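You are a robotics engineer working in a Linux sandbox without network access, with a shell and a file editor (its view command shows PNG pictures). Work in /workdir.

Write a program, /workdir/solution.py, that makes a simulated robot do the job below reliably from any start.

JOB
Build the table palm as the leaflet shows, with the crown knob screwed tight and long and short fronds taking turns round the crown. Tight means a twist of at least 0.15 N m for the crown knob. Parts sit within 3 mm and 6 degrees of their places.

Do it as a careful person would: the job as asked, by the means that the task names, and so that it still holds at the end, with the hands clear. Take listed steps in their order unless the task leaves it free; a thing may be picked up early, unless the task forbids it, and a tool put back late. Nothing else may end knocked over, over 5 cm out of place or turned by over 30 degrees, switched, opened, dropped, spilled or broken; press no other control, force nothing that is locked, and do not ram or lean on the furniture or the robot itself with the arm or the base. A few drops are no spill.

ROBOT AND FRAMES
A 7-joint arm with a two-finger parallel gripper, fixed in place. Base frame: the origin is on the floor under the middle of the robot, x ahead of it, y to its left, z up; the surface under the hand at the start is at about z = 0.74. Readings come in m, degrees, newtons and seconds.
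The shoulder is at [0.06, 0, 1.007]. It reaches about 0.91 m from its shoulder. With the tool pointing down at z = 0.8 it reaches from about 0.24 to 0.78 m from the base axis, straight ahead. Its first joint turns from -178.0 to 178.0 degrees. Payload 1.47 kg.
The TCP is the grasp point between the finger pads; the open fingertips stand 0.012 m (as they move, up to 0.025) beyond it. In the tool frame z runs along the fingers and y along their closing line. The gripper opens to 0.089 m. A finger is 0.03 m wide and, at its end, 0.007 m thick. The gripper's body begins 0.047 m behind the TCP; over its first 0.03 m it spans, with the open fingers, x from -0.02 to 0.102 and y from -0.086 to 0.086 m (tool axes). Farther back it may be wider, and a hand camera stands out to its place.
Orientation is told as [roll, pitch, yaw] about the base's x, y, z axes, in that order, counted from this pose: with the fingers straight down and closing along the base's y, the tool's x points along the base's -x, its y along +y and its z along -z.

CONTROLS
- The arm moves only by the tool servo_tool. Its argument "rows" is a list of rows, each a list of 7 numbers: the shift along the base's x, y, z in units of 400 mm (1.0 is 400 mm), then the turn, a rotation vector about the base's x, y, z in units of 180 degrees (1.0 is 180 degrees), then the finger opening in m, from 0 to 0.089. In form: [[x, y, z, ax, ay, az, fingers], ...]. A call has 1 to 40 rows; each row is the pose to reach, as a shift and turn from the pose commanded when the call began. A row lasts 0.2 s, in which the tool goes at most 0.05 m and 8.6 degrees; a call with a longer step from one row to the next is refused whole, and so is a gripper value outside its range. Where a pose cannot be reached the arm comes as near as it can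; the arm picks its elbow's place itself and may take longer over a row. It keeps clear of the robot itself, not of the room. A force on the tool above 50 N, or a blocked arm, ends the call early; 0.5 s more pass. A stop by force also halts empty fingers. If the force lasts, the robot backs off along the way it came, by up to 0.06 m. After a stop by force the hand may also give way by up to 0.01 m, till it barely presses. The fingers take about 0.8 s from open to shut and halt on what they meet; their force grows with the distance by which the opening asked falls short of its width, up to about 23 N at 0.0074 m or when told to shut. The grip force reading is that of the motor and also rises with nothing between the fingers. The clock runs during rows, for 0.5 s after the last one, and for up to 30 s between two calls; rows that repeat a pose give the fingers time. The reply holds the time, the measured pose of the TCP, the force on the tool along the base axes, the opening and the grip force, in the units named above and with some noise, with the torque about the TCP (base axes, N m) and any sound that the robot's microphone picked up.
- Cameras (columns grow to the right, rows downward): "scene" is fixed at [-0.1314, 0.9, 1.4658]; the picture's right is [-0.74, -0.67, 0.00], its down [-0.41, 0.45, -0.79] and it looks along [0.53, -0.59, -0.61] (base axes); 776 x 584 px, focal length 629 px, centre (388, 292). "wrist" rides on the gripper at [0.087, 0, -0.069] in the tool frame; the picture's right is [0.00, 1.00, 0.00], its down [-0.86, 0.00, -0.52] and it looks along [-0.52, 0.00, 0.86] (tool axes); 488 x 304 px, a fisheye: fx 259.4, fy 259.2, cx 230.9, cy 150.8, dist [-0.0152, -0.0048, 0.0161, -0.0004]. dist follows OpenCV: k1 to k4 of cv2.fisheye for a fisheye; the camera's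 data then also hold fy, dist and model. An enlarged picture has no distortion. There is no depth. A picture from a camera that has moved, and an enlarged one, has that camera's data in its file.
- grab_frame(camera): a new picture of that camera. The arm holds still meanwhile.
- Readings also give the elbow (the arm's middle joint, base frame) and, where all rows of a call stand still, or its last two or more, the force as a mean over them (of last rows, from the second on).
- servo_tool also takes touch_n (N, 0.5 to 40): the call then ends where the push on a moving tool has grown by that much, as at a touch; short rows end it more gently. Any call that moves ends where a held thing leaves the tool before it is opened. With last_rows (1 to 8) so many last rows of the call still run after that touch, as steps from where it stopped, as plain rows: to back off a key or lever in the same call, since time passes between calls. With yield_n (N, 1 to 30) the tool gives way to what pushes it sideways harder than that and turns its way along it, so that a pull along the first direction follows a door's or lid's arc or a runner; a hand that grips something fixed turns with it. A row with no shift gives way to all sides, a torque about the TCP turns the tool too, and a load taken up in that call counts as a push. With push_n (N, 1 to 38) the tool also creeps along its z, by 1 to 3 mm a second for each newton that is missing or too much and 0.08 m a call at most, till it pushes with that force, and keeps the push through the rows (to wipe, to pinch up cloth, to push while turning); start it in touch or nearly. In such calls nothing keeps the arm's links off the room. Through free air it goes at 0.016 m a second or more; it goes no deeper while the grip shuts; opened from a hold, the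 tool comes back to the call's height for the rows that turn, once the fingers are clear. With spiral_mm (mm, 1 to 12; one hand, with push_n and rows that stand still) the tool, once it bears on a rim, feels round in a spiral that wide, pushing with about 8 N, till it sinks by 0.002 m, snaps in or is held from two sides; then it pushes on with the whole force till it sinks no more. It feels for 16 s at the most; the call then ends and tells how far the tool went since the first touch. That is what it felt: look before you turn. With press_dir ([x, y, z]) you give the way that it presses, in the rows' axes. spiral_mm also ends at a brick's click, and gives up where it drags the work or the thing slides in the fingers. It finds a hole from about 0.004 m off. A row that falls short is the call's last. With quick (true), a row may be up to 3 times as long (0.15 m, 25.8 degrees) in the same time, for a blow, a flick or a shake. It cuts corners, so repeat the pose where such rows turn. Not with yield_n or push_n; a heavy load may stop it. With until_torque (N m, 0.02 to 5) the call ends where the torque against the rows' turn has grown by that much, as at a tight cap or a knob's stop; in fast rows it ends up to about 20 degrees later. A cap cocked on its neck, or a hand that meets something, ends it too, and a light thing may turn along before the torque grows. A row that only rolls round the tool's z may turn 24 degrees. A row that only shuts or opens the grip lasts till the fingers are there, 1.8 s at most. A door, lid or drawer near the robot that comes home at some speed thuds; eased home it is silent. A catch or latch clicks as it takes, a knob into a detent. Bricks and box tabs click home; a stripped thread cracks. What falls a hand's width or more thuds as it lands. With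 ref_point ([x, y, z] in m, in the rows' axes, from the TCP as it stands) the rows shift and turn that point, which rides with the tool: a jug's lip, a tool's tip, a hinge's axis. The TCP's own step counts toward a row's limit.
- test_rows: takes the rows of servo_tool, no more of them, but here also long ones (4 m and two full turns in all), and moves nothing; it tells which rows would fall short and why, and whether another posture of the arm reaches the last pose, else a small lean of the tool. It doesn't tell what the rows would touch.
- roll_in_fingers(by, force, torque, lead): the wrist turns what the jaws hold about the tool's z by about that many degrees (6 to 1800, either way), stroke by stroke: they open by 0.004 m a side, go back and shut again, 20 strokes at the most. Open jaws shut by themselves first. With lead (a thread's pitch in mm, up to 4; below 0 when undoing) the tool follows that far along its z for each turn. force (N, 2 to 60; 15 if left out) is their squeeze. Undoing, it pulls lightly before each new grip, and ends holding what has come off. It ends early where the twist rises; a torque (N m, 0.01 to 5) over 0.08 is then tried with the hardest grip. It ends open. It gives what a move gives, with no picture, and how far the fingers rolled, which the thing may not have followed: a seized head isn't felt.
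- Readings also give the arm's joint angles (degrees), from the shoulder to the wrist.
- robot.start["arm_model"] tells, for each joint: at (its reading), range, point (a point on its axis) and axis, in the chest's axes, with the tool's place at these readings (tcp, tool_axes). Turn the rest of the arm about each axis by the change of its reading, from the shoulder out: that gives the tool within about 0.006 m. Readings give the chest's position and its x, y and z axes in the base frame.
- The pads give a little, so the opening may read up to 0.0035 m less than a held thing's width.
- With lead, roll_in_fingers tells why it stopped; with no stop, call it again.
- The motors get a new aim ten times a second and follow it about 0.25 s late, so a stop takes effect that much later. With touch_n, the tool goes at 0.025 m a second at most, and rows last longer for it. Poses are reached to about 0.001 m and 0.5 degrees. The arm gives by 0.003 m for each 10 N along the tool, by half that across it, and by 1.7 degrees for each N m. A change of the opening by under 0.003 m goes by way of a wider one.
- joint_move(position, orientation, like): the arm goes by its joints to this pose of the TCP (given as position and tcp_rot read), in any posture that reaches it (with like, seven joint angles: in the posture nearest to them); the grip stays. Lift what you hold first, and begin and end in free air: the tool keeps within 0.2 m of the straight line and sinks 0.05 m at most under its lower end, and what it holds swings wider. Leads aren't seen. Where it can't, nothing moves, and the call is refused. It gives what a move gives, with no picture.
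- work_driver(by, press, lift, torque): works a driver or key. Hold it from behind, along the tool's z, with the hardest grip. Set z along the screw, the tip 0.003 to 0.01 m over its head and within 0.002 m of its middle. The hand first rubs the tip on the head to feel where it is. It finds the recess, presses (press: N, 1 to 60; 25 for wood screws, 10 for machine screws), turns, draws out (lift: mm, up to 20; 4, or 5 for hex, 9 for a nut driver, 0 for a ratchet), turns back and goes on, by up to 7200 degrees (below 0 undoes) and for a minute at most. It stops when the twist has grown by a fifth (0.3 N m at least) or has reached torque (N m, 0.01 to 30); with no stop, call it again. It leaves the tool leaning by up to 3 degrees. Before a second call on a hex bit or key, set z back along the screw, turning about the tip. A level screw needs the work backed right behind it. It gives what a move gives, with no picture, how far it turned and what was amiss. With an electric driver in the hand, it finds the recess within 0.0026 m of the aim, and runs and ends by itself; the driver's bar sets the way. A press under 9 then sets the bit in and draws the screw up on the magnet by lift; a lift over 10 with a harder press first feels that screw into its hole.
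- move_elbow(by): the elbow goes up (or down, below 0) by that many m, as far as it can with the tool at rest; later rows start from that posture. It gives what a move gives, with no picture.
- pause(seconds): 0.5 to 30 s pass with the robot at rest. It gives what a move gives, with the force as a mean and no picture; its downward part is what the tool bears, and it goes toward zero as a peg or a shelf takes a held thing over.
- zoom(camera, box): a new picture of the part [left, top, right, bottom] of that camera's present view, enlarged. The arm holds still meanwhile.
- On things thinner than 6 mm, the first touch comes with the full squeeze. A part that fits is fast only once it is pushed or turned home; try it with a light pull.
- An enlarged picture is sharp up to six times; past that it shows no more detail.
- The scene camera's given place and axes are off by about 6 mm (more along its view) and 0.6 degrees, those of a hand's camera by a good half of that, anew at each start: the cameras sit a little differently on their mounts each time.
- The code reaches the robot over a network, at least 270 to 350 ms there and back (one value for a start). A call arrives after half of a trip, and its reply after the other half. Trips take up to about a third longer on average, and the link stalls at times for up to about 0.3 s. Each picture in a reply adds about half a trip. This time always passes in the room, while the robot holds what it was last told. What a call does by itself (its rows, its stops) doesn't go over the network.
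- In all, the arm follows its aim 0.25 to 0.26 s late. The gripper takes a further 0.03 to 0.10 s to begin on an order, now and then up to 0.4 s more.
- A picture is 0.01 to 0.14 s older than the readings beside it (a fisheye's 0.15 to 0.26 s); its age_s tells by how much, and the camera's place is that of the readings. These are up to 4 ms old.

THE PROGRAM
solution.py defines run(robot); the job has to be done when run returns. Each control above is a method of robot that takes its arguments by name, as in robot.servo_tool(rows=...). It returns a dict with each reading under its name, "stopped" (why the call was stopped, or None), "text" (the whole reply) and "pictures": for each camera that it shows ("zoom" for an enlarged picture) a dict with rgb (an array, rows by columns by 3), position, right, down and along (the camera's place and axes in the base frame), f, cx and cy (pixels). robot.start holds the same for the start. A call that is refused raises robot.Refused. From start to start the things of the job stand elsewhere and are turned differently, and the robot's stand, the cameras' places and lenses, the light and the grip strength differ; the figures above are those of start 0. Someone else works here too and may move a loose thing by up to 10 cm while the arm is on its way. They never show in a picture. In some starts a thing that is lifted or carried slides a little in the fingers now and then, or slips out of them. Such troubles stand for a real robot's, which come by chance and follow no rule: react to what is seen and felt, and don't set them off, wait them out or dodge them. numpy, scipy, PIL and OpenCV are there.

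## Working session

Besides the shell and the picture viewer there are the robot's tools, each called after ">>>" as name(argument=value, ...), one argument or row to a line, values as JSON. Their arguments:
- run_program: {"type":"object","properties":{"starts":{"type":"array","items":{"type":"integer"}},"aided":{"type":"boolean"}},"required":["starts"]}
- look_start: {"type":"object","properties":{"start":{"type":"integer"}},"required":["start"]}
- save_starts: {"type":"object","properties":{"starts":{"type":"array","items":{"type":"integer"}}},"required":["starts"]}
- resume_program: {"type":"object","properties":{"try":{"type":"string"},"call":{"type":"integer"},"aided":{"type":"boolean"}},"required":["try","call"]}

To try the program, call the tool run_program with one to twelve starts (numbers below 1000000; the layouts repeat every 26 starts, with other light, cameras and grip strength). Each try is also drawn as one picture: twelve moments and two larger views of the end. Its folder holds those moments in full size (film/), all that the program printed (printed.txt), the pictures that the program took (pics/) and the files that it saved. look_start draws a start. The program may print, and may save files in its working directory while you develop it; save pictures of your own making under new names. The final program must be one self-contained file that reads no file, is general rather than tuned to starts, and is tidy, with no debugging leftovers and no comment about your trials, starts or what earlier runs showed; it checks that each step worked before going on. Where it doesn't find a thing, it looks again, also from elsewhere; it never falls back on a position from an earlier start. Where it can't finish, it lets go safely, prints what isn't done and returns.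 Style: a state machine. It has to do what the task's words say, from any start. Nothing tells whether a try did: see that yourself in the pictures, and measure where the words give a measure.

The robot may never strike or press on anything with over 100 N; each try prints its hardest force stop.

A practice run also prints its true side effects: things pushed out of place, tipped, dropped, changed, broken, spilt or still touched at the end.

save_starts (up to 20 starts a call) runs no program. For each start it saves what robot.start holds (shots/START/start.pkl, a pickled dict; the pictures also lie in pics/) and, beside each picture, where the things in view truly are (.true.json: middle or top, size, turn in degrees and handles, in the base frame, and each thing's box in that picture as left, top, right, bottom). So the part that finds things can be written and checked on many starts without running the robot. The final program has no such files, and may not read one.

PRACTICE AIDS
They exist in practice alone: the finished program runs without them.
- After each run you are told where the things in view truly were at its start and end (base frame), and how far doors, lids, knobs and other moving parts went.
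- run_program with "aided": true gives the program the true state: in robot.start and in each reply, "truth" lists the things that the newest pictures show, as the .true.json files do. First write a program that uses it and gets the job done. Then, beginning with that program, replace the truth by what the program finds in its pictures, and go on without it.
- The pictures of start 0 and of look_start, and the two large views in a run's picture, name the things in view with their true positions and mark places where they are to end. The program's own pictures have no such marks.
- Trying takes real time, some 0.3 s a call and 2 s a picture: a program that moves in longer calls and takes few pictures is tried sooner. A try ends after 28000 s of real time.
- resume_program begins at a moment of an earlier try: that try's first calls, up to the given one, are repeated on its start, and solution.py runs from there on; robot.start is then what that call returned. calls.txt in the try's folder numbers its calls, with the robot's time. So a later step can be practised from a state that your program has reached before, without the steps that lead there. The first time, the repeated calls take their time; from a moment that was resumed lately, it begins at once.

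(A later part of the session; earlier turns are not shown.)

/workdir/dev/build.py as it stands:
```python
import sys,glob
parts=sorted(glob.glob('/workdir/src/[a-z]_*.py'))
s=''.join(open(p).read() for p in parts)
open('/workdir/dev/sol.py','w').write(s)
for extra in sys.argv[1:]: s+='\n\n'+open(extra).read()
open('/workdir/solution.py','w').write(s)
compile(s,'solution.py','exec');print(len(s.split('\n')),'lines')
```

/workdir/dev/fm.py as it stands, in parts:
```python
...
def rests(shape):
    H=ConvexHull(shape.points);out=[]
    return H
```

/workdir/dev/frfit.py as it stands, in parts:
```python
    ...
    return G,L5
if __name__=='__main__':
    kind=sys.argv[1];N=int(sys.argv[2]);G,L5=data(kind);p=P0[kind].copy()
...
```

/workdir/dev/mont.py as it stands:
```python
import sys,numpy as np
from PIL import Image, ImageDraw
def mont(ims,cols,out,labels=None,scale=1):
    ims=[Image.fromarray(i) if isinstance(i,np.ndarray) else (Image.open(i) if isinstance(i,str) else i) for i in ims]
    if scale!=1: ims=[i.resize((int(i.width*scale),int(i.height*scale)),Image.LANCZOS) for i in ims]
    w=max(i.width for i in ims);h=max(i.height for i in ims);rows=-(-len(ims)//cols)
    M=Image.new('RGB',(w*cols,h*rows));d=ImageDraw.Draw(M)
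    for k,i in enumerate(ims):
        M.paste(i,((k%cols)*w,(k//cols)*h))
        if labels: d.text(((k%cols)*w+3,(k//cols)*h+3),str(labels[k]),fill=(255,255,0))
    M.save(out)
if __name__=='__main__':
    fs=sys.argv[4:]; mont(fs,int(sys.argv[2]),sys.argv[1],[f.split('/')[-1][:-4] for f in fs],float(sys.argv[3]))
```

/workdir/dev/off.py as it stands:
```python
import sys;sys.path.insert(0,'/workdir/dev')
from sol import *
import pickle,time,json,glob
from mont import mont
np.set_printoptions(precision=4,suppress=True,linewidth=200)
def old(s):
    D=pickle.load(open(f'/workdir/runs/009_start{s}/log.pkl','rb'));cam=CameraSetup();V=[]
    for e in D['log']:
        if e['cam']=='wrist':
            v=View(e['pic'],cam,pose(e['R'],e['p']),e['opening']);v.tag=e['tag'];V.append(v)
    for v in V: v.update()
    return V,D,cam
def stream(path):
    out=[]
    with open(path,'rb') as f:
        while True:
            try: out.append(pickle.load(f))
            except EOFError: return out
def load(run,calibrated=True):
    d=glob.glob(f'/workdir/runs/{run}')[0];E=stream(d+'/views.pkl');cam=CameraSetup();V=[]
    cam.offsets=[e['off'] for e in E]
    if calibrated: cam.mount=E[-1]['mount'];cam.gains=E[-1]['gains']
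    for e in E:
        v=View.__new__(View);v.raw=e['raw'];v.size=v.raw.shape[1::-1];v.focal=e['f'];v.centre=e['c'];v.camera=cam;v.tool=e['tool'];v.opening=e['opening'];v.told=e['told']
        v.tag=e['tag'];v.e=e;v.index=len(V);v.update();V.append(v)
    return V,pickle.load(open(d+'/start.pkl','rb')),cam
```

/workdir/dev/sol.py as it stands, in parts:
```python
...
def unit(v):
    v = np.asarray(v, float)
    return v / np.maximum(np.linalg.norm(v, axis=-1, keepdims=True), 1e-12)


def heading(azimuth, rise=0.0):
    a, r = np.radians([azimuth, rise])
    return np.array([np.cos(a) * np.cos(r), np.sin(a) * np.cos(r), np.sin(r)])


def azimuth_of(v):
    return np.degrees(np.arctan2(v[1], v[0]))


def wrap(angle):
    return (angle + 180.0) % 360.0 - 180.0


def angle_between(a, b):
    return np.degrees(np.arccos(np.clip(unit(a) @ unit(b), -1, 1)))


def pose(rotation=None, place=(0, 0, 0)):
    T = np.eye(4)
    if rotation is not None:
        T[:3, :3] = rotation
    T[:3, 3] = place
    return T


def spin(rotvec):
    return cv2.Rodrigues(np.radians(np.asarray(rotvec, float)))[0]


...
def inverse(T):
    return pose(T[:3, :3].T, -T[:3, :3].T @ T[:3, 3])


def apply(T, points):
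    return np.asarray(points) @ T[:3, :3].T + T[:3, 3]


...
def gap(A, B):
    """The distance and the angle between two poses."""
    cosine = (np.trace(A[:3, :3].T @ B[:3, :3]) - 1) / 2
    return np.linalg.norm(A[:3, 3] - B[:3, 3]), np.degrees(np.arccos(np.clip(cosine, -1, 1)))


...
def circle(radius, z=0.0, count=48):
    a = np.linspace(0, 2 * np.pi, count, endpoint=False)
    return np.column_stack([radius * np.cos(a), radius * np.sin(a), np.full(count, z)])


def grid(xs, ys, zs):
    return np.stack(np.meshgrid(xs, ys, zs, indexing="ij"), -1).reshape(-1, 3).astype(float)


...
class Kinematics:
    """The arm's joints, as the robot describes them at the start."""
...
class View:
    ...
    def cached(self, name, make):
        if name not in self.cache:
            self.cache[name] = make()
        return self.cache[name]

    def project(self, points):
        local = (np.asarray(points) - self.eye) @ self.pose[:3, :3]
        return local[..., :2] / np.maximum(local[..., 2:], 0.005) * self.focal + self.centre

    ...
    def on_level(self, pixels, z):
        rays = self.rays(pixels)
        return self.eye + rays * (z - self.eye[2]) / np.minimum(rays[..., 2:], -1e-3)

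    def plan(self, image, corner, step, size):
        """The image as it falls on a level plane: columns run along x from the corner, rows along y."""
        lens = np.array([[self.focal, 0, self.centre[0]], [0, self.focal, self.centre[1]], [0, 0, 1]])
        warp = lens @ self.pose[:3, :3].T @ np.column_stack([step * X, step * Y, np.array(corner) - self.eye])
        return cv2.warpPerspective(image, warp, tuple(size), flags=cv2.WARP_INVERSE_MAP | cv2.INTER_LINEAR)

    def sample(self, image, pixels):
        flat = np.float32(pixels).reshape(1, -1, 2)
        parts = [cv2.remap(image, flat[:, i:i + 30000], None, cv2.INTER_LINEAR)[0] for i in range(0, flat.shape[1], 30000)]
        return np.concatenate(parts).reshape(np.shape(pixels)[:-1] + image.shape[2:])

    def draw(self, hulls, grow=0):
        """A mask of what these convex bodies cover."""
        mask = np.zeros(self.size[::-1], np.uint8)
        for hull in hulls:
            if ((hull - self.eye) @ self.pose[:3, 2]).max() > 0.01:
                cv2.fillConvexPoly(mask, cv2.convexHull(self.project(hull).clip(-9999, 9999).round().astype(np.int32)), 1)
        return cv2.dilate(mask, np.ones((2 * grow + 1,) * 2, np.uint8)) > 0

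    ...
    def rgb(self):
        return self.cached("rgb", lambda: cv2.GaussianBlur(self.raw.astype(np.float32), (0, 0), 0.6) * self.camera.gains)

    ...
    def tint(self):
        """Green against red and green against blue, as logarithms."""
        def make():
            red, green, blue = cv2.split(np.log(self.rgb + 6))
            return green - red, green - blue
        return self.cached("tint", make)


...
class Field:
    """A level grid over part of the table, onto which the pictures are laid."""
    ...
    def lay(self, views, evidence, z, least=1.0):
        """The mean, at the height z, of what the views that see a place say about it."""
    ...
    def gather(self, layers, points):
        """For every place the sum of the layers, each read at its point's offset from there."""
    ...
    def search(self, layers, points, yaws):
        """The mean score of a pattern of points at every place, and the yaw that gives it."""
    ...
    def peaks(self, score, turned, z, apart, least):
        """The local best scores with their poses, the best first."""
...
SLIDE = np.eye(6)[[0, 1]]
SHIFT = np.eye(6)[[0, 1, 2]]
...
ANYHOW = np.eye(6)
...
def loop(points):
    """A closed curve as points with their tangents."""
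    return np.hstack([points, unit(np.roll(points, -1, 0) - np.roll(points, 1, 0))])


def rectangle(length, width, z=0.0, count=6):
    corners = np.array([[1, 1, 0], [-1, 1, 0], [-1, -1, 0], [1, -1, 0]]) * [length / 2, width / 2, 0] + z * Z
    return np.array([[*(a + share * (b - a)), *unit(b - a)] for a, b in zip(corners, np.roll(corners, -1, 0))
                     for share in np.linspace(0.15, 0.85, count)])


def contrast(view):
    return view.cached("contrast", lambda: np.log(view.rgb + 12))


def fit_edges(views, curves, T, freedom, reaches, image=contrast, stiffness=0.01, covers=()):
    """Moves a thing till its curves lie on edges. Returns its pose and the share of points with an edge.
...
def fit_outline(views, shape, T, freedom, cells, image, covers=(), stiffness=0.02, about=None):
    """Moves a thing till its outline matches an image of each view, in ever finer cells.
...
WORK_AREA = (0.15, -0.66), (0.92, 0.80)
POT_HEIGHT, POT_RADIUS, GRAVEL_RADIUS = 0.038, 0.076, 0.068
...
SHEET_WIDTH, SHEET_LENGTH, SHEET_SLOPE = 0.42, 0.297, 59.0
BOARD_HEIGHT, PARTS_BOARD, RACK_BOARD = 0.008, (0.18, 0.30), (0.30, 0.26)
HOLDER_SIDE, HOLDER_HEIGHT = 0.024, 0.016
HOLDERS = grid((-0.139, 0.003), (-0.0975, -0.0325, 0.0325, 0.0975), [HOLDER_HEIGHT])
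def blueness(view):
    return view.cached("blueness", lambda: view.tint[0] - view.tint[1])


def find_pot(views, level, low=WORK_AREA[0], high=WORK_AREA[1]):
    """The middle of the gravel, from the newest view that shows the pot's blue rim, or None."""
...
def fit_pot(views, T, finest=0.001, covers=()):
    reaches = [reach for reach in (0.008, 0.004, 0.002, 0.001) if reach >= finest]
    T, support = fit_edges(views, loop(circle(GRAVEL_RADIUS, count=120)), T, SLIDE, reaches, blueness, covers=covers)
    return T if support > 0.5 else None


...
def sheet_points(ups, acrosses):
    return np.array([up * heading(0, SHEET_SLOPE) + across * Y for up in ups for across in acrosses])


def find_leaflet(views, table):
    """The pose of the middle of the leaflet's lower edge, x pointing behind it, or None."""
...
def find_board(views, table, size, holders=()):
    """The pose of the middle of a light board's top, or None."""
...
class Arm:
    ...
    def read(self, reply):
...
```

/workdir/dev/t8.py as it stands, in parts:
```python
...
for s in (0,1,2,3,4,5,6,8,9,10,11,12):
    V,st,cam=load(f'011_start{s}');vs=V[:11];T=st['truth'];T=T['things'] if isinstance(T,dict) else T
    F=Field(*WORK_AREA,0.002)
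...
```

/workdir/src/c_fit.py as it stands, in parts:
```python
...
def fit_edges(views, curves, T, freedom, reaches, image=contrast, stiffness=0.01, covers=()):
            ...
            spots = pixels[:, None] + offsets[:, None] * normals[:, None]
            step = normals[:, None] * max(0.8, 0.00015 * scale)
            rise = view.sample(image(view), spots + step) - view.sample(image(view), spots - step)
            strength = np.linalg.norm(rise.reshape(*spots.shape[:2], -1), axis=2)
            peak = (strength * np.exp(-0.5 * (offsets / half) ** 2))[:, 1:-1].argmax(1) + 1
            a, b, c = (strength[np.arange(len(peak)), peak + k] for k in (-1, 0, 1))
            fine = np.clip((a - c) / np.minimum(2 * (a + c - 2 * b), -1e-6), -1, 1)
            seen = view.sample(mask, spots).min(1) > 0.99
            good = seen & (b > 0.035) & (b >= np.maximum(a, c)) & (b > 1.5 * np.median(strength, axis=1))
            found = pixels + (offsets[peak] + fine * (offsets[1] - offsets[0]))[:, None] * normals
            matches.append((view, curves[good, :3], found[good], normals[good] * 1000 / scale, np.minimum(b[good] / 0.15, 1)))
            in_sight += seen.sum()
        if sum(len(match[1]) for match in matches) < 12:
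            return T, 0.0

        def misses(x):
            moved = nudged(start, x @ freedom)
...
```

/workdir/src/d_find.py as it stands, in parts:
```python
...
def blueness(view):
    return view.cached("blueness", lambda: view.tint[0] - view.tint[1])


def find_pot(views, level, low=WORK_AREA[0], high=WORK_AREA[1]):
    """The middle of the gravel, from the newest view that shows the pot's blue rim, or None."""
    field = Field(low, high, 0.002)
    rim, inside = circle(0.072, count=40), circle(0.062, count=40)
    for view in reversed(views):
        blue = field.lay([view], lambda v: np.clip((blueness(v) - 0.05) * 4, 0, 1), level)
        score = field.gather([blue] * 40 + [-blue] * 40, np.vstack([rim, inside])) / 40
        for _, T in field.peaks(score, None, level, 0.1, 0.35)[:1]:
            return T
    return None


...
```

View /workdir/pics/a.png

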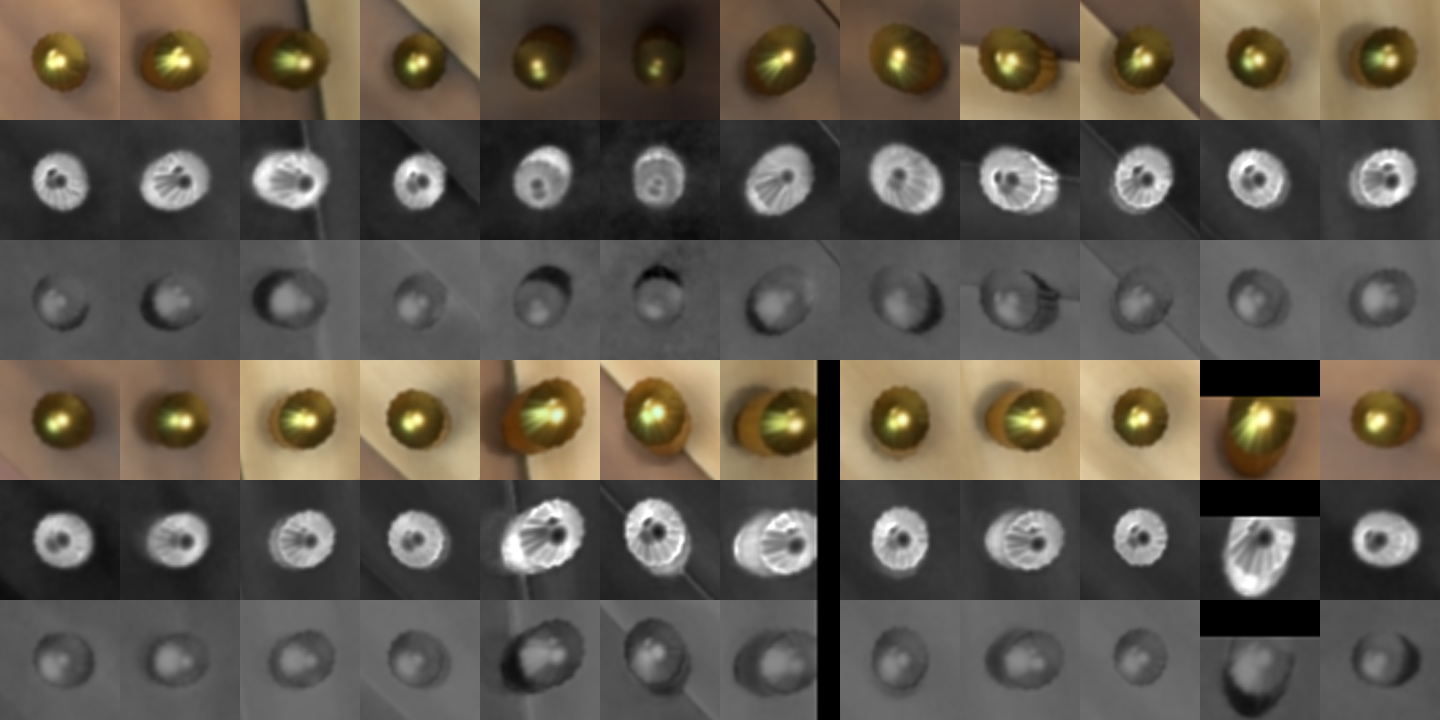

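```bash
cd /workdir; cat > src/e_parts.py <<'E'


# ---------------------------------------------------------------- the parts

def filled(pieces, step):
    """Points all through convex pieces, about a step apart."""
    spans = [np.linspace(piece[a], piece[b], int(2 * np.ptp(piece, axis=0).max() / step) + 2).reshape(-1, 3)
             for piece in pieces for a, b in [np.triu_indices(len(piece), 1)]]
    points = np.vstack(list(pieces) + spans)
    return points[np.unique(np.floor(points / step), axis=0, return_index=True)[1]]


def lathed(*profile):
    """A convex body of revolution, from pairs of radius and height in mm."""
    return np.vstack([circle(radius / 1000, z / 1000, 20) for radius, z in profile])


def box(length, width, low, high):
    return grid((-length / 2, length / 2), (-width / 2, width / 2), (low, high))


class Round(Shape):
    """A part of the trunk. Its frame is in the middle of its underside, z up."""

    def __init__(self, name, pieces, width, grip_height, rims=()):
        super().__init__(pieces)
        self.name, self.width, self.grip_height = name, width, grip_height
        self.height = self.points[:, 2].max()
        self.cloud = filled(pieces, 0.006)
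        self.rims = np.vstack([loop(circle(r / 1000, z / 1000, 60)) for r, z in rims] + [np.zeros((0, 6))])
        self.edges = np.vstack([self.rims, loop(circle(0.0055, self.height, 40))])


class Frond(Shape):
    """A frond. Its frame is where the tab meets the stalk, the tab pointing down and the blade along x."""
    TAB = 0.018

    def __init__(self, name, stalk, rib, widths, sweep, droop, rests):
        stalk = np.insert(np.vstack([[(-4, 0), (4, 0)], stalk]), 1, 0, axis=1) / 1000
        u = np.linspace(0, 1, 24)[:, None]
        spine = np.hstack([(1 - u) ** 3, 3 * u * (1 - u) ** 2, 3 * u * u * (1 - u), u ** 3]) @ np.insert(rib, 1, 0, axis=1) / 1000
        along = unit(np.gradient(spine, axis=0, edge_order=2))
        width = np.polynomial.chebyshev.chebval(2 * u - 1, widths) / 1000
        rise = along * np.polyval(sweep, width) - np.cross(along, Y) * np.polyval(droop, width)
        tips = [spine + rise + side * width * Y for side in (1, -1)]
        leaflets = [np.stack([spine - 0.0035 * along, belly - 0.0018 * along, tip, belly + 0.0018 * along,
                              spine + 0.0035 * along], 1) for tip in tips for belly in [0.2 * spine + 0.8 * tip]]
        joints = np.vstack([stalk[3:5].mean(0), spine[2::3]])
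        girth = np.linspace(0.002, 0.0006, len(joints))[:, None, None] * np.array([Y, -Y, Z - X, X - Z])
        ribs = [np.vstack((joints[:, None] + girth)[i:i + 2]) for i in range(len(joints) - 1)]
        tab = np.vstack([box(0.008, 0.005, -0.0155, 0), box(0.0056, 0.0026, -self.TAB, 0)])
        super().__init__([np.vstack([stalk + 0.0035 * Y, stalk - 0.0035 * Y]), tab, *np.vstack(leaflets), *ribs])
        self.name, self.cloud, self.tip = name, filled(self.pieces, 0.004), spine[-1]
        self.heel, self.neck = 0.004 * Z, stalk[2:5].mean(0)
        self.stalk_marks = np.linspace(self.heel, self.neck, 8)
        self.blade_marks = np.vstack([(0.3 * spine + 0.7 * tip)[1::3] for tip in tips] + [spine[[0, 8, 16, 23]]])
        self.rests = [self.lying(roll, pitch) for roll, pitch in rests]
        self.rests.append(pose(spin(3 * Y), (BOARD_HEIGHT + HOLDER_HEIGHT) * Z - self.middle[0] * X))

    def lying(self, roll, pitch):
        turn = spin(pitch * Y) @ spin(roll * X)
        return pose(turn, [*(-turn @ self.middle)[:2], -(self.points @ turn[2]).min()])


FOOT = Round("trunk foot", [lathed((27, 0), (27, 9), (17, 26))], 0.053, 0.001, [(17, 26), (27, 9)])
SECTION = Round("trunk section", [lathed((14.5, 0), (18.3, 27))], 0.036, 0.008, [(18, 27)])
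COCONUTS = Round("coconut ring", [lathed((16, 0), (16, 16)), lathed((21, 0), (26, 7), (21, 14))], 0.048, 0.001, [(16, 16)])
CROWN = Round("crown", [lathed((29, 0), (29, 22))], 0.058, 0.006, [(29, 22)])
KNOB = Round("crown knob", [lathed((9, 0), (9, 6)), lathed((12.8, 5), (12.8, 22), (2, 30))], 0.0255, 0.009)
LONG = Frond("long frond", [(35.6, 23.1), (34.4, 29.6), (28.2, 30.2), (-3.9, 10.3)],
             [(36.8, 29.1), (65.5, 54.0), (111.9, 36.8), (123.5, 13.4)], (18.4, -3.4, -7.3), (0.395, -0.001), (0.29, -0.0027),
             [(0, 11), (180, -18), (70, 0), (-70, 0)])
SHORT = Frond("short frond", [(26.1, 31.4), (26.0, 39.2), (18.8, 40.6), (-3.9, 10.9)],
              [(23.8, 40.6), (35.6, 73.5), (75.4, 88.3), (96.9, 73.1)], (16.4, -3.0, -6.6), (0.265, 0.0006), (0.18, 0.0002),
              [(68, 11), (-68, 11), (0, 42), (180, -48)])
TRUNK = [FOOT] + [SECTION] * 4 + [COCONUTS, CROWN]
SLOTS = [pose(spin(45 * k * Z), 0.02035 * heading(45 * k) + CROWN.height * Z) for k in range(8)]
SLOT_EDGES = rectangle(0.0086, 0.0056, count=6)
CROWN_EDGES = np.vstack([CROWN.rims] + [np.hstack([apply(slot, SLOT_EDGES[:, :3]), SLOT_EDGES[:, 3:] @ slot[:3, :3].T])
                                        for slot in SLOTS])


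class Part:
    """One of the things to build with, where it was last seen."""

    def __init__(self, kind, T, quality=1.0):
        self.kind, self.pose, self.quality = kind, T, quality

    @property
    def middle(self):
        return apply(self.pose, self.kind.middle)

    @property
    def bodies(self):
        return self.kind.bodies(self.pose)

    @property
    def cloud(self):
        return apply(self.pose, self.kind.cloud)


def soft(excess, width):
    return np.clip(0.5 + excess / width, 0, 1)


def greenness(view):
    def make():
        a, b = view.tint
        leafy = 0.7 * (a + b - 0.42 - 12 / (view.rgb[..., 1] + 6))
        return soft(np.minimum(np.minimum(leafy, a + 0.2 * b - 0.1), b + 0.05), 0.2)
    return view.cached("greenness", make)


def brassiness(view):
    def make():
        a, b = view.tint
        return cv2.morphologyEx(soft(np.minimum(b + 0.3 * a - 0.5, 0.2 - a), 0.2), cv2.MORPH_CLOSE, np.ones((5, 5)))
    return view.cached("brassiness", make)


def showing(views, point):
    return [view for view in views if view.sample(view.free, view.project(point[None]))[0] > 0.99]


def edge_score(views, curves, T):
    """How well curves lie on edges, from 0 to 1."""
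    total = count = 0
    for view in views:
        points = apply(T, curves[:, :3])
        pixels = view.project(points)
        step = unit(view.project(points + 0.001 * curves[:, 3:] @ T[:3, :3].T) - pixels)[:, ::-1] * [1, -1]
        step *= max(1.2, 0.0005 * view.focal / np.linalg.norm(T[:3, 3] - view.eye))
        rise = view.sample(contrast(view), pixels + step) - view.sample(contrast(view), pixels - step)
        seen = view.sample(view.free, pixels) > 0.99
        total, count = total + np.minimum(np.linalg.norm(rise[seen], axis=1) / 0.15, 1).sum(), count + seen.sum()
    return total / max(count, len(curves) / 2)


def find_holes(view, field, z):
    """Places at the height z that are darker than all that lies round them."""
    light = view.plan(contrast(view)[..., 1], (*field.low, z), field.step, field.size)
    seen = view.plan(view.free, (*field.low, z), field.step, field.size)
    reach = round(0.0105 / field.step)
    round_about = cv2.circle(np.zeros((2 * reach + 1,) * 2, np.uint8), (reach, reach), reach, 1)
    score = cv2.erode(light * (seen > 0.99), round_about) - cv2.GaussianBlur(light, (0, 0), 0.003 / field.step)
    return [T[:3, 3] for _, T in field.peaks(score * (seen > 0.99), None, z, 0.008, 0.12)]


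def ring_kinds(view, place):
    """The rings that the colour round a hole allows."""
    spots = view.project(place + circle(0.0105, count=16))
    a, b = (view.sample(channel, spots) for channel in view.tint)
    if a.std() > 0.1 or view.sample(contrast(view), spots)[:, 1].std() > 0.17:
        return []
    if a.mean() > 0.15:
        return [CROWN] if b.mean() > 0.2 else []
    if b.mean() + 0.5 * a.mean() > 0.45:
        return [COCONUTS]
    return [FOOT, SECTION] if a.mean() < -0.12 else []


def find_rings(views, site, field):
    """The parts with a hole that stand upright in the field."""
    rings = []
    for view in reversed(views):
        hidden = view.draw(site.fixtures())
        for place in find_holes(view, field, site.table + 0.027):
            pixel = view.project(place)
            if hidden[tuple(pixel.astype(int)[::-1])] or any(
                    np.linalg.norm(view.project(apply(ring.pose, ring.kind.height * Z)) - pixel)
                    * np.linalg.norm(place - view.eye) / view.focal < 0.48 * ring.kind.width for ring in rings):
                continue
            options = []
            for kind in ring_kinds(view, place):
                floor = site.floor(view.on_level(pixel, site.table + kind.height)[None])[0]
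                T = pose(None, view.on_level(pixel, floor + kind.height) - kind.height * Z)
                T = fit_edges([view], kind.edges, T, SLIDE, (0.003, 0.0015))[0]
                others = [other for other in showing(views, T[:3, 3]) if other is view or
                          edge_score([other], kind.edges, fit_edges([other], kind.edges, T, SLIDE, (0.004, 0.002))[0]) > 0.6]
                T = fit_edges(others, kind.edges, T, SHIFT, (0.004, 0.002, 0.0015), stiffness=0.5)[0]
                options.append(Part(kind, T, edge_score(others, kind.rims, T)))
            best = max(options, key=lambda ring: ring.quality + 0.12 * (ring.kind is FOOT), default=None)
            if best is not None and best.quality > 0.45:
                rings.append(best)
    return rings


def find_knobs(views, site, field, covers):
    z = site.table + 0.02
    brass = field.lay(views, lambda view: view.cached("free brass", lambda: brassiness(view) * ~view.draw(covers, 2)), z)
    marks = np.vstack([circle(0.005, count=8), circle(0.009, count=12), circle(0.022, count=20)])
    score = field.gather([brass] * 20 + [-brass] * 20, marks) / 20
    knobs = []
    for _, T in field.peaks(score, None, z, 0.03, 0.4)[:3]:
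        T[2, 3] = site.floor(T[None, :3, 3])[0]
        T, overlap, _ = fit_outline(showing(views, T[:3, 3]), KNOB, T, SHIFT, (0.002, 0.001), brassiness, covers, 0.3)
        if overlap > 0.7:
            knobs.append(Part(KNOB, T, overlap))
    return knobs


def guess_fronds(views, site, field, covers):
    """Rough poses of fronds, the likeliest first, from the colours of stalk and blade."""
    masks = {id(view): greenness(view) * ~view.draw(covers, 1) for view in views}
    colours = {"stalk": lambda a, b: a < 0.45,
               LONG: lambda a, b: (b < 0.27 + 0.6 * a) & (a > 0.25),
               SHORT: lambda a, b: (b > 0.27 + 0.6 * a) & (a > 0.3)}
    images = {(name, id(view)): cv2.dilate(masks[id(view)] * (0.3 + 0.7 * np.float32(test(*view.tint))), None)
              for name, test in colours.items() for view in views}
    layers, guesses = {}, []
    for kind in (LONG, SHORT):
        names = ["stalk"] * 2 * len(kind.stalk_marks) + [kind] * len(kind.blade_marks)
        for rest in kind.rests:
            marks = apply(rest, np.vstack([kind.stalk_marks, kind.stalk_marks, kind.blade_marks]))
            keys = [(name, round(z / 0.008)) for name, z in zip(names, marks[:, 2])]
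            for name, level in set(keys) - set(layers):
                layers[name, level] = field.lay(views, lambda view: images[name, id(view)], site.table + 0.008 * level)
            score, turned = field.search([layers[key] for key in keys], marks, range(0, 360, 6))
            guesses += [Part(kind, T @ rest, quality) for quality, T in field.peaks(score, turned, site.table, 0.015, 0.5)]
    return sorted(guesses, key=lambda guess: -guess.quality)


def fit_frond(views, frond, site, covers, cells, **options):
    """Refines a frond's pose. A tab that stands in a holder is left out of the comparison."""
    if site.holder_of(frond) is not None:
        covers = covers + [apply(frond.pose, box(0.012, 0.01, -Frond.TAB - 0.002, 0))]
    T, overlap, sights = fit_outline(views, frond.kind, frond.pose, ANYHOW, cells, greenness, covers, **options)
    return Part(frond.kind, T, overlap * min(sights / 0.5, 1))


def find_fronds(views, site, field, covers):
    def blade(frond):
        return apply(frond.pose, frond.kind.blade_marks).mean(0)

    def others(frond=None):
        return covers + [body for other in fronds if other is not frond for body in other.bodies]

    guesses, fronds = guess_fronds(views, site, field, covers), []
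    for _ in range(16):
        if not guesses:
            break
        rivals = [guess for guess in guesses if np.linalg.norm(blade(guess) - blade(guesses[0])) < 0.025]
        seeing = sorted(showing(views, blade(rivals[0])), key=lambda view: np.linalg.norm(view.eye - blade(rivals[0])))[:4]
        best = max((fit_frond(seeing, rival, site, others(), (0.005, 0.003)) for rival in rivals[:4]
                    if rival.quality > rivals[0].quality - 0.15), key=lambda frond: frond.quality)
        guesses = [guess for guess in guesses if guess not in rivals]
        if best.quality > 0.6:
            fronds.append(best)
            tree = cKDTree(best.cloud)
            guesses = [guess for guess in guesses
                       if np.median(tree.query(apply(guess.pose, guess.kind.blade_marks))[0]) > 0.012]
    fronds = [fit_frond(showing(views, blade(frond)), frond, site, others(frond), (0.002, 0.001)) for frond in fronds]
    return [frond for frond in fronds if frond.quality > 0.65]
E
cat > src/f_site.py <<'E'


# ---------------------------------------------------------------- what stands on the table

class Site:
    """All that is known of the table and the things on it."""
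    ROD_RADIUS, ROD_LENGTH, STUD_LENGTH = 0.005, 0.184, 0.013

    def __init__(self, table, shoulder):
        self.table, self.shoulder = table, shoulder
        self.pot = self.leaflet = self.rack = None
        self.boards, self.loose, self.built = [], [], []

    def floor(self, points):
        """The height of what lies under each point: the table or a board."""
        heights = np.full(len(points), self.table)
        for T, size in self.boards:
            heights[(np.abs(apply(inverse(T), points)[:, :2]) < np.array(size) / 2).all(1)] = T[2, 3]
        return heights

    def holders(self):
        return [] if self.rack is None else [self.rack @ pose(None, place) for place in HOLDERS]

    def holder_of(self, frond):
        return next((holder for holder in self.holders() if gap(holder, frond.pose)[0] < 0.008), None)

    def pot_bodies(self):
        return [apply(self.pot, lathed((60, -38), (76, -4), (76, 0))),
                apply(self.pot, lathed((5, 0), (5, 1000 * self.ROD_LENGTH)))]

    def leaflet_bodies(self):
        if self.leaflet is None:
            return []
        front = sheet_points((0, SHEET_LENGTH), (-SHEET_WIDTH / 2, SHEET_WIDTH / 2))
        return [apply(self.leaflet, np.vstack([front, front * [1.4, 1, 0]]))]

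    def fixtures(self):
        """Bodies of all that is not there to be picked up."""
        holders = [apply(holder, box(HOLDER_SIDE, HOLDER_SIDE, -HOLDER_HEIGHT, 0)) for holder in self.holders()]
        return self.pot_bodies() + self.leaflet_bodies() + holders + [body for part in self.built for body in part.bodies]
E
python dev/build.py; cd dev; cat > t9.py <<'E'
from off import *
def things(st):
    T=st['truth'];return T['things'] if isinstance(T,dict) else T
def mksite(vs,st):
    site=Site(0.74,Kinematics(st).shoulder);site.pot=fit_pot(vs,find_pot(vs,.778));site.leaflet=find_leaflet(vs,.74)
    site.rack=find_board(vs,.74,RACK_BOARD,HOLDERS);b=find_board(vs,.74,PARTS_BOARD);site.boards=[(site.rack,RACK_BOARD),(b,PARTS_BOARD)];return site
def report(found,T,names):
    T=[t for t in T if any(n in t['name'] for n in names)];out=[];used=set()
    for p in found:
        i=min(range(len(T)),key=lambda i:np.linalg.norm(p.middle-T[i]['centre']));t=T[i];d=(p.middle-t['centre'])*1000
        ok=np.linalg.norm(d)<6 and p.kind.name in t['name'];used|={i} if ok else set()
        ex=''
        if isinstance(p.kind,Frond):
            ex=f" y{wrap(azimuth_of(p.pose[:3,0])-t['yaw']):.0f} t{angle_between(p.pose[:3,2],Z)-t['tilt']:.0f}"
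        out.append(f"{p.kind.name.split()[-1 if 'trunk' in p.kind.name else 0][:4]} {p.quality:.2f} {np.linalg.norm(d):.1f}{ex}" if ok else f"BAD {p.kind.name} {p.quality:.2f} {p.middle.round(3)} near {t['name']} {np.linalg.norm(d):.0f}")
    return ' | '.join(out+[f"MISS {t['name']} {t['centre']}" for i,t in enumerate(T) if i not in used])
if __name__=='__main__':
  for s in map(int,sys.argv[2:]):
    V,st,cam=load(f'011_start{s}');vs=V[:11];T=things(st);t0=time.time()
    try: site=pickle.load(open(f'site{s}.pkl','rb'))
    except: site=mksite(vs,st);pickle.dump(site,open(f'site{s}.pkl','wb'))
    t1=time.time();R=find_rings(vs,site,Field(*WORK_AREA,0.0015));t2=time.time()
    cov=site.fixtures()[:3]+[b for p in R for b in p.bodies]
    if 'r' in sys.argv[1]:
        K=find_knobs(vs,site,Field(*WORK_AREA,0.002),cov);t3=time.time()
        print(s,f'{t1-t0:.1f} {t2-t1:.1f} {t3-t2:.1f}s',report(R,T,('trunk','coco','slotted')),'K',[(k.middle.round(3),round(float(k.quality),2)) for k in K],flush=True)
    if 'f' in sys.argv[1]:
        t3=time.time();F=find_fronds(vs,site,Field(*WORK_AREA,0.004),cov);print(s,f'{time.time()-t3:.1f}s',report(F,T,('frond',)),flush=True)
E
(python t9.py rf 0 1 2 3 4 5 > a.txt 2>&1 & python t9.py rf 6 8 9 10 11 12 > b.txt 2>&1; wait); cat a.txt b.txt
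```

```text
1204 lines
Traceback (most recent call last):
  File "/workdir/dev/t9.py", line 22, in <module>
    t1=time.time();R=find_rings(vs,site,Field(*WORK_AREA,0.0015));t2=time.time()
                     ~~~~~~~~~~^^^^^^^^^^^^^^^^^^^^^^^^^^^^^^^^^^
  File "/workdir/dev/sol.py", line 842, in find_rings
    hidden = view.draw(site.fixtures())
                       ~~~~~~~~~~~~~^^
  File "/workdir/dev/sol.py", line 969, in fixtures
    return self.pot_bodies() + self.leaflet_bodies() + holders + [body for part in self.built for body in part.bodies]
           ~~~~~~~~~~~~~~~^^
  File "/workdir/dev/sol.py", line 957, in pot_bodies
    return [apply(self.pot, lathed((60, -38), (76, -4), (76, 0))),
            ~~~~~^^^^^^^^^^^^^^^^^^^^^^^^^^^^^^^^^^^^^^^^^^^^^^^^
  File "/workdir/dev/sol.py", line 75, in apply
    return np.asarray(points) @ T[:3, :3].T + T[:3, 3]
                                ~^^^^^^^^
TypeError: 'NoneType' object is not subscriptable
Traceback (most recent call last):
  File "/workdir/dev/t9.py", line 22, in <module>
    t1=time.time();R=find_rings(vs,site,Field(*WORK_AREA,0.0015));t2=time.time()
                     ~~~~~~~~~~^^^^^^^^^^^^^^^^^^^^^^^^^^^^^^^^^^
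  File "/workdir/dev/sol.py", line 842, in find_rings
    hidden = view.draw(site.fixtures())
                       ~~~~~~~~~~~~~^^
  File "/workdir/dev/sol.py", line 969, in fixtures
    return self.pot_bodies() + self.leaflet_bodies() + holders + [body for part in self.built for body in part.bodies]
           ~~~~~~~~~~~~~~~^^
  File "/workdir/dev/sol.py", line 957, in pot_bodies
    return [apply(self.pot, lathed((60, -38), (76, -4), (76, 0))),
            ~~~~~^^^^^^^^^^^^^^^^^^^^^^^^^^^^^^^^^^^^^^^^^^^^^^^^
  File "/workdir/dev/sol.py", line 75, in apply
    return np.asarray(points) @ T[:3, :3].T + T[:3, 3]
                                ~^^^^^^^^
TypeError: 'NoneType' object is not subscriptable
```

```bash
cd /workdir/dev; rm -f site*.pkl; cat > t10.py <<'E'
from t9 import *
for s in (0,2,6,9):
    V,st,cam=load(f'011_start{s}');T=find_pot(V[:11],.778);print(s,things(st)[0]['centre'],T[:3,3])
    for v in V[:19]:
        P,sup=fit_edges([v],loop(circle(GRAVEL_RADIUS,count=120)),T,SLIDE,(0.008,0.004,0.002,0.001),blueness)
        if sup>0: print('  ',v.index,P[:2,3],round(sup,2),end=';')
    print()
v=V[12];T=pose(None,[.665,.182,.778]);r=np.linspace(.06,.08,21)
print(np.round([v.sample(blueness(v),v.project(apply(T,circle(x)))).mean() for x in r],2))
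E
python t10.py
```

```text
0 [0.567, 0.175, 0.851] [0.566 0.178 0.778]
   1 [0.5677 0.1748] 0.39;   2 [0.5681 0.1745] 0.4;   7 [0.5679 0.1746] 0.51;   8 [0.5679 0.1737] 0.42;   9 [0.5685 0.1741] 0.69;   11 [0.5674 0.1745] 0.85;   12 [0.5676 0.1741] 0.52;   13 [0.5672 0.1748] 0.76;   14 [0.5677 0.1745] 0.57;   15 [0.5678 0.1743] 0.89;   16 [0.568  0.1745] 0.67;   17 [0.5674 0.1748] 0.83;   18 [0.5674 0.1746] 0.46;
2 [0.577, 0.068, 0.851] [0.578 0.068 0.778]
   1 [0.5763 0.0676] 0.31;   2 [0.5775 0.0679] 0.25;   3 [0.5763 0.0683] 0.62;   7 [0.5767 0.0674] 0.2;   8 [0.5771 0.0684] 0.24;   9 [0.5774 0.0686] 0.44;   11 [0.5771 0.0682] 0.8;   12 [0.5769 0.068 ] 0.46;   13 [0.5769 0.0683] 0.8;   14 [0.5771 0.0681] 0.51;   15 [0.5771 0.0681] 0.8;   16 [0.577  0.0682] 0.44;   17 [0.5769 0.0684] 0.86;   18 [0.5768 0.0685] 0.39;
6 [0.483, 0.252, 0.851] [0.486 0.252 0.778]
   2 [0.4844 0.2528] 0.22;   3 [0.4848 0.2517] 0.17;   4 [0.4836 0.2516] 0.44;   6 [0.483  0.2516] 0.18;   7 [0.4839 0.253 ] 0.08;   11 [0.4838 0.2518] 0.71;   12 [0.4843 0.2517] 0.17;   13 [0.4839 0.2519] 0.71;   14 [0.4846 0.2524] 0.31;   15 [0.4842 0.2527] 0.72;   16 [0.4842 0.2525] 0.31;   17 [0.4839 0.2523] 0.73;   18 [0.4837 0.2523] 0.28;
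9 [0.665, 0.182, 0.851] [0.668 0.182 0.778]
   1 [0.6652 0.1822] 0.38;   7 [0.666  0.1824] 0.25;   8 [0.6668 0.1819] 0.21;   9 [0.6651 0.1822] 0.18;   11 [0.6656 0.1817] 0.72;   12 [0.6658 0.1813] 0.21;   13 [0.6656 0.1819] 0.61;   14 [0.6658 0.1822] 0.45;   15 [0.6657 0.1821] 0.75;   16 [0.666  0.1819] 0.34;   17 [0.6655 0.1824] 0.83;   18 [0.6654 0.1828] 0.22;
[-0.21 -0.2  -0.21 -0.21 -0.2  -0.19 -0.18 -0.12  0.12  0.55  0.78  0.8   0.79  0.79  0.72  0.49 -0.01 -0.36 -0.49 -0.55 -0.59]
```

```bash
cd /workdir; python - <<'E'
s=open('src/c_fit.py').read()
s=s.replace(" & (b >= np.maximum(a, c)) & (b > 1.5 * np.median(strength, axis=1))"," & (b >= np.maximum(a, c))")
open('src/c_fit.py','w').write(s)
E
python dev/build.py; cd dev; cat > t10.py <<'E'
from t9 import *
def lin(v): return v.cached('lin',lambda:(v.rgb[...,2]-v.rgb[...,0])/80)
for name,im in (('log',blueness),('lin',lin)):
  for s in (0,2,6,9):
    V,st,cam=load(f'011_start{s}');T=find_pot(V[:11],.778);out=[]
    T=fit_edges(V[11:19],loop(circle(GRAVEL_RADIUS,count=120)),T,SLIDE,(0.008,0.004,0.002,0.001),im)[0]
    for v in V[11:19]:
        r=np.linspace(.064,.072,81);a=np.linspace(0,2*np.pi,120,endpoint=False)
        P=np.stack([circle(x,count=120) for x in r],1);I=v.sample(im(v),v.project(apply(T,P)));g=ndimage.gaussian_filter1d(I,3,axis=1,order=1);rr=r[g.argmax(1)]
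        A=np.c_[np.ones(120),np.cos(a),np.sin(a),np.cos(2*a),np.sin(2*a)];c=least_squares(lambda c:A@c-rr*1000,[68,0,0,0,0],loss='cauchy',f_scale=.2).x;out.append(np.r_[c[:3],np.hypot(*c[3:]),np.median(np.abs(A@c-rr*1000))])
    out=np.array(out);print(name,s,T[:2,3],things(st)[0]['centre'][:2],'mean',out.mean(0).round(2),'std',out.std(0).round(2))
E
python t10.py
```

```text
1204 lines
log 0 [0.5675 0.1745] [0.567, 0.175] mean [68.16 -0.01 -0.04  0.06  0.06] std [0.08 0.23 0.2  0.02 0.01]
log 2 [0.577  0.0682] [0.577, 0.068] mean [68.14 -0.07  0.02  0.06  0.07] std [0.09 0.13 0.14 0.03 0.01]
log 6 [0.484  0.2521] [0.483, 0.252] mean [68.18  0.04 -0.    0.08  0.09] std [0.1  0.23 0.31 0.02 0.01]
log 9 [0.6656 0.1821] [0.665, 0.182] mean [68.25 -0.09 -0.09  0.07  0.07] std [0.09 0.13 0.36 0.02 0.01]
lin 0 [0.5675 0.1744] [0.567, 0.175] mean [68.02  0.01  0.01  0.02  0.04] std [0.05 0.2  0.15 0.02 0.  ]
lin 2 [0.5769 0.0682] [0.577, 0.068] mean [67.98  0.01  0.02  0.02  0.05] std [0.06 0.09 0.09 0.01 0.01]
lin 6 [0.4839 0.2521] [0.483, 0.252] mean [68.03  0.05  0.02  0.03  0.05] std [0.07 0.18 0.24 0.01 0.  ]
lin 9 [0.6656 0.182 ] [0.665, 0.182] mean [68.09 -0.03 -0.04  0.04  0.08] std [0.06 0.1  0.31 0.02 0.03]
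```

```bash
cd /workdir; python - <<'E'
s=open('src/d_find.py').read()
s=s.replace('''view.cached("blueness", lambda: view.tint[0] - view.tint[1])''','''view.cached("blueness", lambda: (view.rgb[..., 2] - view.rgb[..., 0]) / 80)''')
s=s.replace("np.clip((blueness(v) - 0.05) * 4, 0, 1)","np.clip((v.tint[0] - v.tint[1] - 0.05) * 4, 0, 1)")
open('src/d_find.py','w').write(s)
E
python dev/build.py; cd dev; (python t9.py rf 0 1 2 3 4 5 > a.txt 2>&1 & python t9.py rf 6 8 9 10 11 12 > b.txt 2>&1; wait); cat a.txt b.txt
```

```text
1204 lines
0 3.6 1.1 0.4s foot 0.99 0.7 | sect 0.98 0.7 | crow 0.97 3.7 | sect 0.94 1.6 | sect 0.96 0.8 | sect 0.94 0.3 | coco 0.92 1.3 K [(array([0.512, 0.521, 0.756]), 0.88)]
0 14.6s shor 0.92 1.8 y-1 t-3 | long 0.93 1.4 y1 t1 | shor 0.94 1.5 y-1 t1 | long 0.93 0.8 y-1 t1 | shor 0.94 2.4 y0 t1 | long 0.91 1.2 y-1 t1 | long 0.93 1.2 y-1 t3 | shor 0.90 1.2 y-1 t-4
1 3.7 0.7 0.3s sect 0.96 1.1 | coco 0.91 1.3 | crow 1.00 1.8 | sect 0.96 2.3 | sect 0.93 1.7 | sect 0.96 1.8 | foot 1.00 1.8 | BAD crown 0.48 [0.433 0.488 0.759] near slotted crown 20 K [(array([0.381, 0.306, 0.756]), 0.87)]
1 17.7s shor 0.94 1.8 y1 t2 | shor 0.93 0.8 y-0 t2 | shor 0.93 0.6 y-1 t2 | shor 0.93 1.0 y-1 t1 | long 0.91 1.0 y-0 t1 | long 0.93 1.0 y1 t0 | long 0.92 0.3 y-1 t2 | long 0.92 1.9 y-1 t2
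2 3.1 0.6 0.2s sect 0.83 1.7 | foot 0.99 0.7 | coco 0.93 0.3 | sect 0.98 0.7 | crow 1.00 0.8 | sect 0.99 0.4 | sect 0.93 0.5 K [(array([0.267, 0.029, 0.755]), 0.84)]
2 14.2s long 0.93 0.7 y0 t1 | shor 0.94 0.6 y-0 t2 | long 0.93 1.2 y-0 t1 | shor 0.94 1.9 y1 t2 | shor 0.93 1.8 y1 t2 | long 0.93 0.5 y0 t2 | long 0.94 0.4 y0 t2 | shor 0.91 0.7 y-0 t-1
3 2.9 0.6 0.1s foot 0.97 0.7 | sect 0.96 0.9 | coco 0.93 1.0 | crow 1.00 0.5 | sect 0.96 0.9 | sect 0.96 0.4 | sect 0.90 1.1 K [(array([0.515, 0.258, 0.756]), 0.87)]
3 18.0s shor 0.94 0.9 y-0 t1 | shor 0.93 1.9 y2 t2 | shor 0.94 2.1 y1 t1 | shor 0.92 1.2 y0 t-2 | long 0.93 0.4 y-0 t1 | long 0.94 1.3 y1 t1 | long 0.93 0.7 y0 t1 | long 0.93 0.3 y-0 t0
4 3.2 0.8 0.2s sect 0.97 1.5 | sect 0.91 1.6 | BAD trunk foot 0.60 [0.561 0.313 0.753] near trunk section 25 | crow 1.00 0.7 | coco 0.93 0.7 | sect 0.96 1.0 | foot 0.98 1.1 | sect 0.97 1.3 K [(array([0.473, 0.292, 0.764]), 0.88)]
4 13.3s shor 0.94 2.1 y1 t2 | shor 0.93 1.9 y-1 t1 | long 0.93 1.2 y0 t0 | long 0.93 1.2 y-0 t2 | shor 0.92 1.3 y-0 t-2 | long 0.92 0.7 y-0 t2 | long 0.93 0.7 y-0 t2 | shor 0.89 2.1 y-1 t-1
5 3.8 1.0 0.3s sect 0.98 1.4 | coco 0.89 0.4 | sect 0.96 1.3 | foot 0.96 1.6 | crow 1.00 1.7 | sect 0.93 0.6 | sect 0.99 1.1 K [(array([0.32 , 0.396, 0.764]), 0.83)]
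5 19.7s shor 0.93 1.4 y0 t2 | shor 0.93 1.0 y-1 t1 | shor 0.92 2.2 y-1 t2 | long 0.92 1.6 y-1 t1 | shor 0.93 2.0 y-1 t2 | long 0.92 2.2 y-0 t-0 | long 0.92 1.0 y-1 t2 | long 0.92 2.5 y-1 t2
6 3.7 1.1 0.5s foot 0.96 0.6 | crow 1.00 1.1 | sect 0.92 1.5 | coco 0.90 0.9 | sect 0.97 1.0 | sect 0.98 0.5 | BAD trunk foot 0.69 [0.309 0.379 0.753] near trunk section 157 | sect 0.83 1.5 K []
6 13.5s long 0.91 0.7 y-0 t2 | shor 0.94 2.1 y-1 t1 | long 0.93 1.2 y1 t1 | shor 0.92 0.8 y-1 t-2 | shor 0.94 1.5 y0 t1 | shor 0.92 1.3 y0 t-2 | long 0.92 1.7 y-1 t1 | long 0.92 1.2 y-1 t2
8 3.7 0.7 0.3s sect 0.94 1.2 | sect 0.95 0.7 | sect 0.97 0.3 | foot 0.95 0.5 | crow 1.00 4.4 | sect 0.91 1.7 | coco 0.93 0.4 K [(array([0.312, 0.392, 0.764]), 0.82)]
8 12.9s shor 0.90 2.7 y-2 t-4 | shor 0.94 1.7 y1 t2 | long 0.93 1.0 y0 t-0 | shor 0.93 1.4 y-1 t1 | shor 0.94 2.8 y1 t1 | long 0.93 0.3 y0 t1 | long 0.93 0.9 y-1 t2 | long 0.93 1.1 y-0 t2
Traceback (most recent call last):
  File "/workdir/dev/t9.py", line 22, in <module>
    t1=time.time();R=find_rings(vs,site,Field(*WORK_AREA,0.0015));t2=time.time()
                     ~~~~~~~~~~^^^^^^^^^^^^^^^^^^^^^^^^^^^^^^^^^^
  File "/workdir/dev/sol.py", line 842, in find_rings
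    hidden = view.draw(site.fixtures())
                       ~~~~~~~~~~~~~^^
  File "/workdir/dev/sol.py", line 969, in fixtures
    return self.pot_bodies() + self.leaflet_bodies() + holders + [body for part in self.built for body in part.bodies]
           ~~~~~~~~~~~~~~~^^
  File "/workdir/dev/sol.py", line 957, in pot_bodies
    return [apply(self.pot, lathed((60, -38), (76, -4), (76, 0))),
            ~~~~~^^^^^^^^^^^^^^^^^^^^^^^^^^^^^^^^^^^^^^^^^^^^^^^^
  File "/workdir/dev/sol.py", line 75, in apply
    return np.asarray(points) @ T[:3, :3].T + T[:3, 3]
                                ~^^^^^^^^
TypeError: 'NoneType' object is not subscriptable
```

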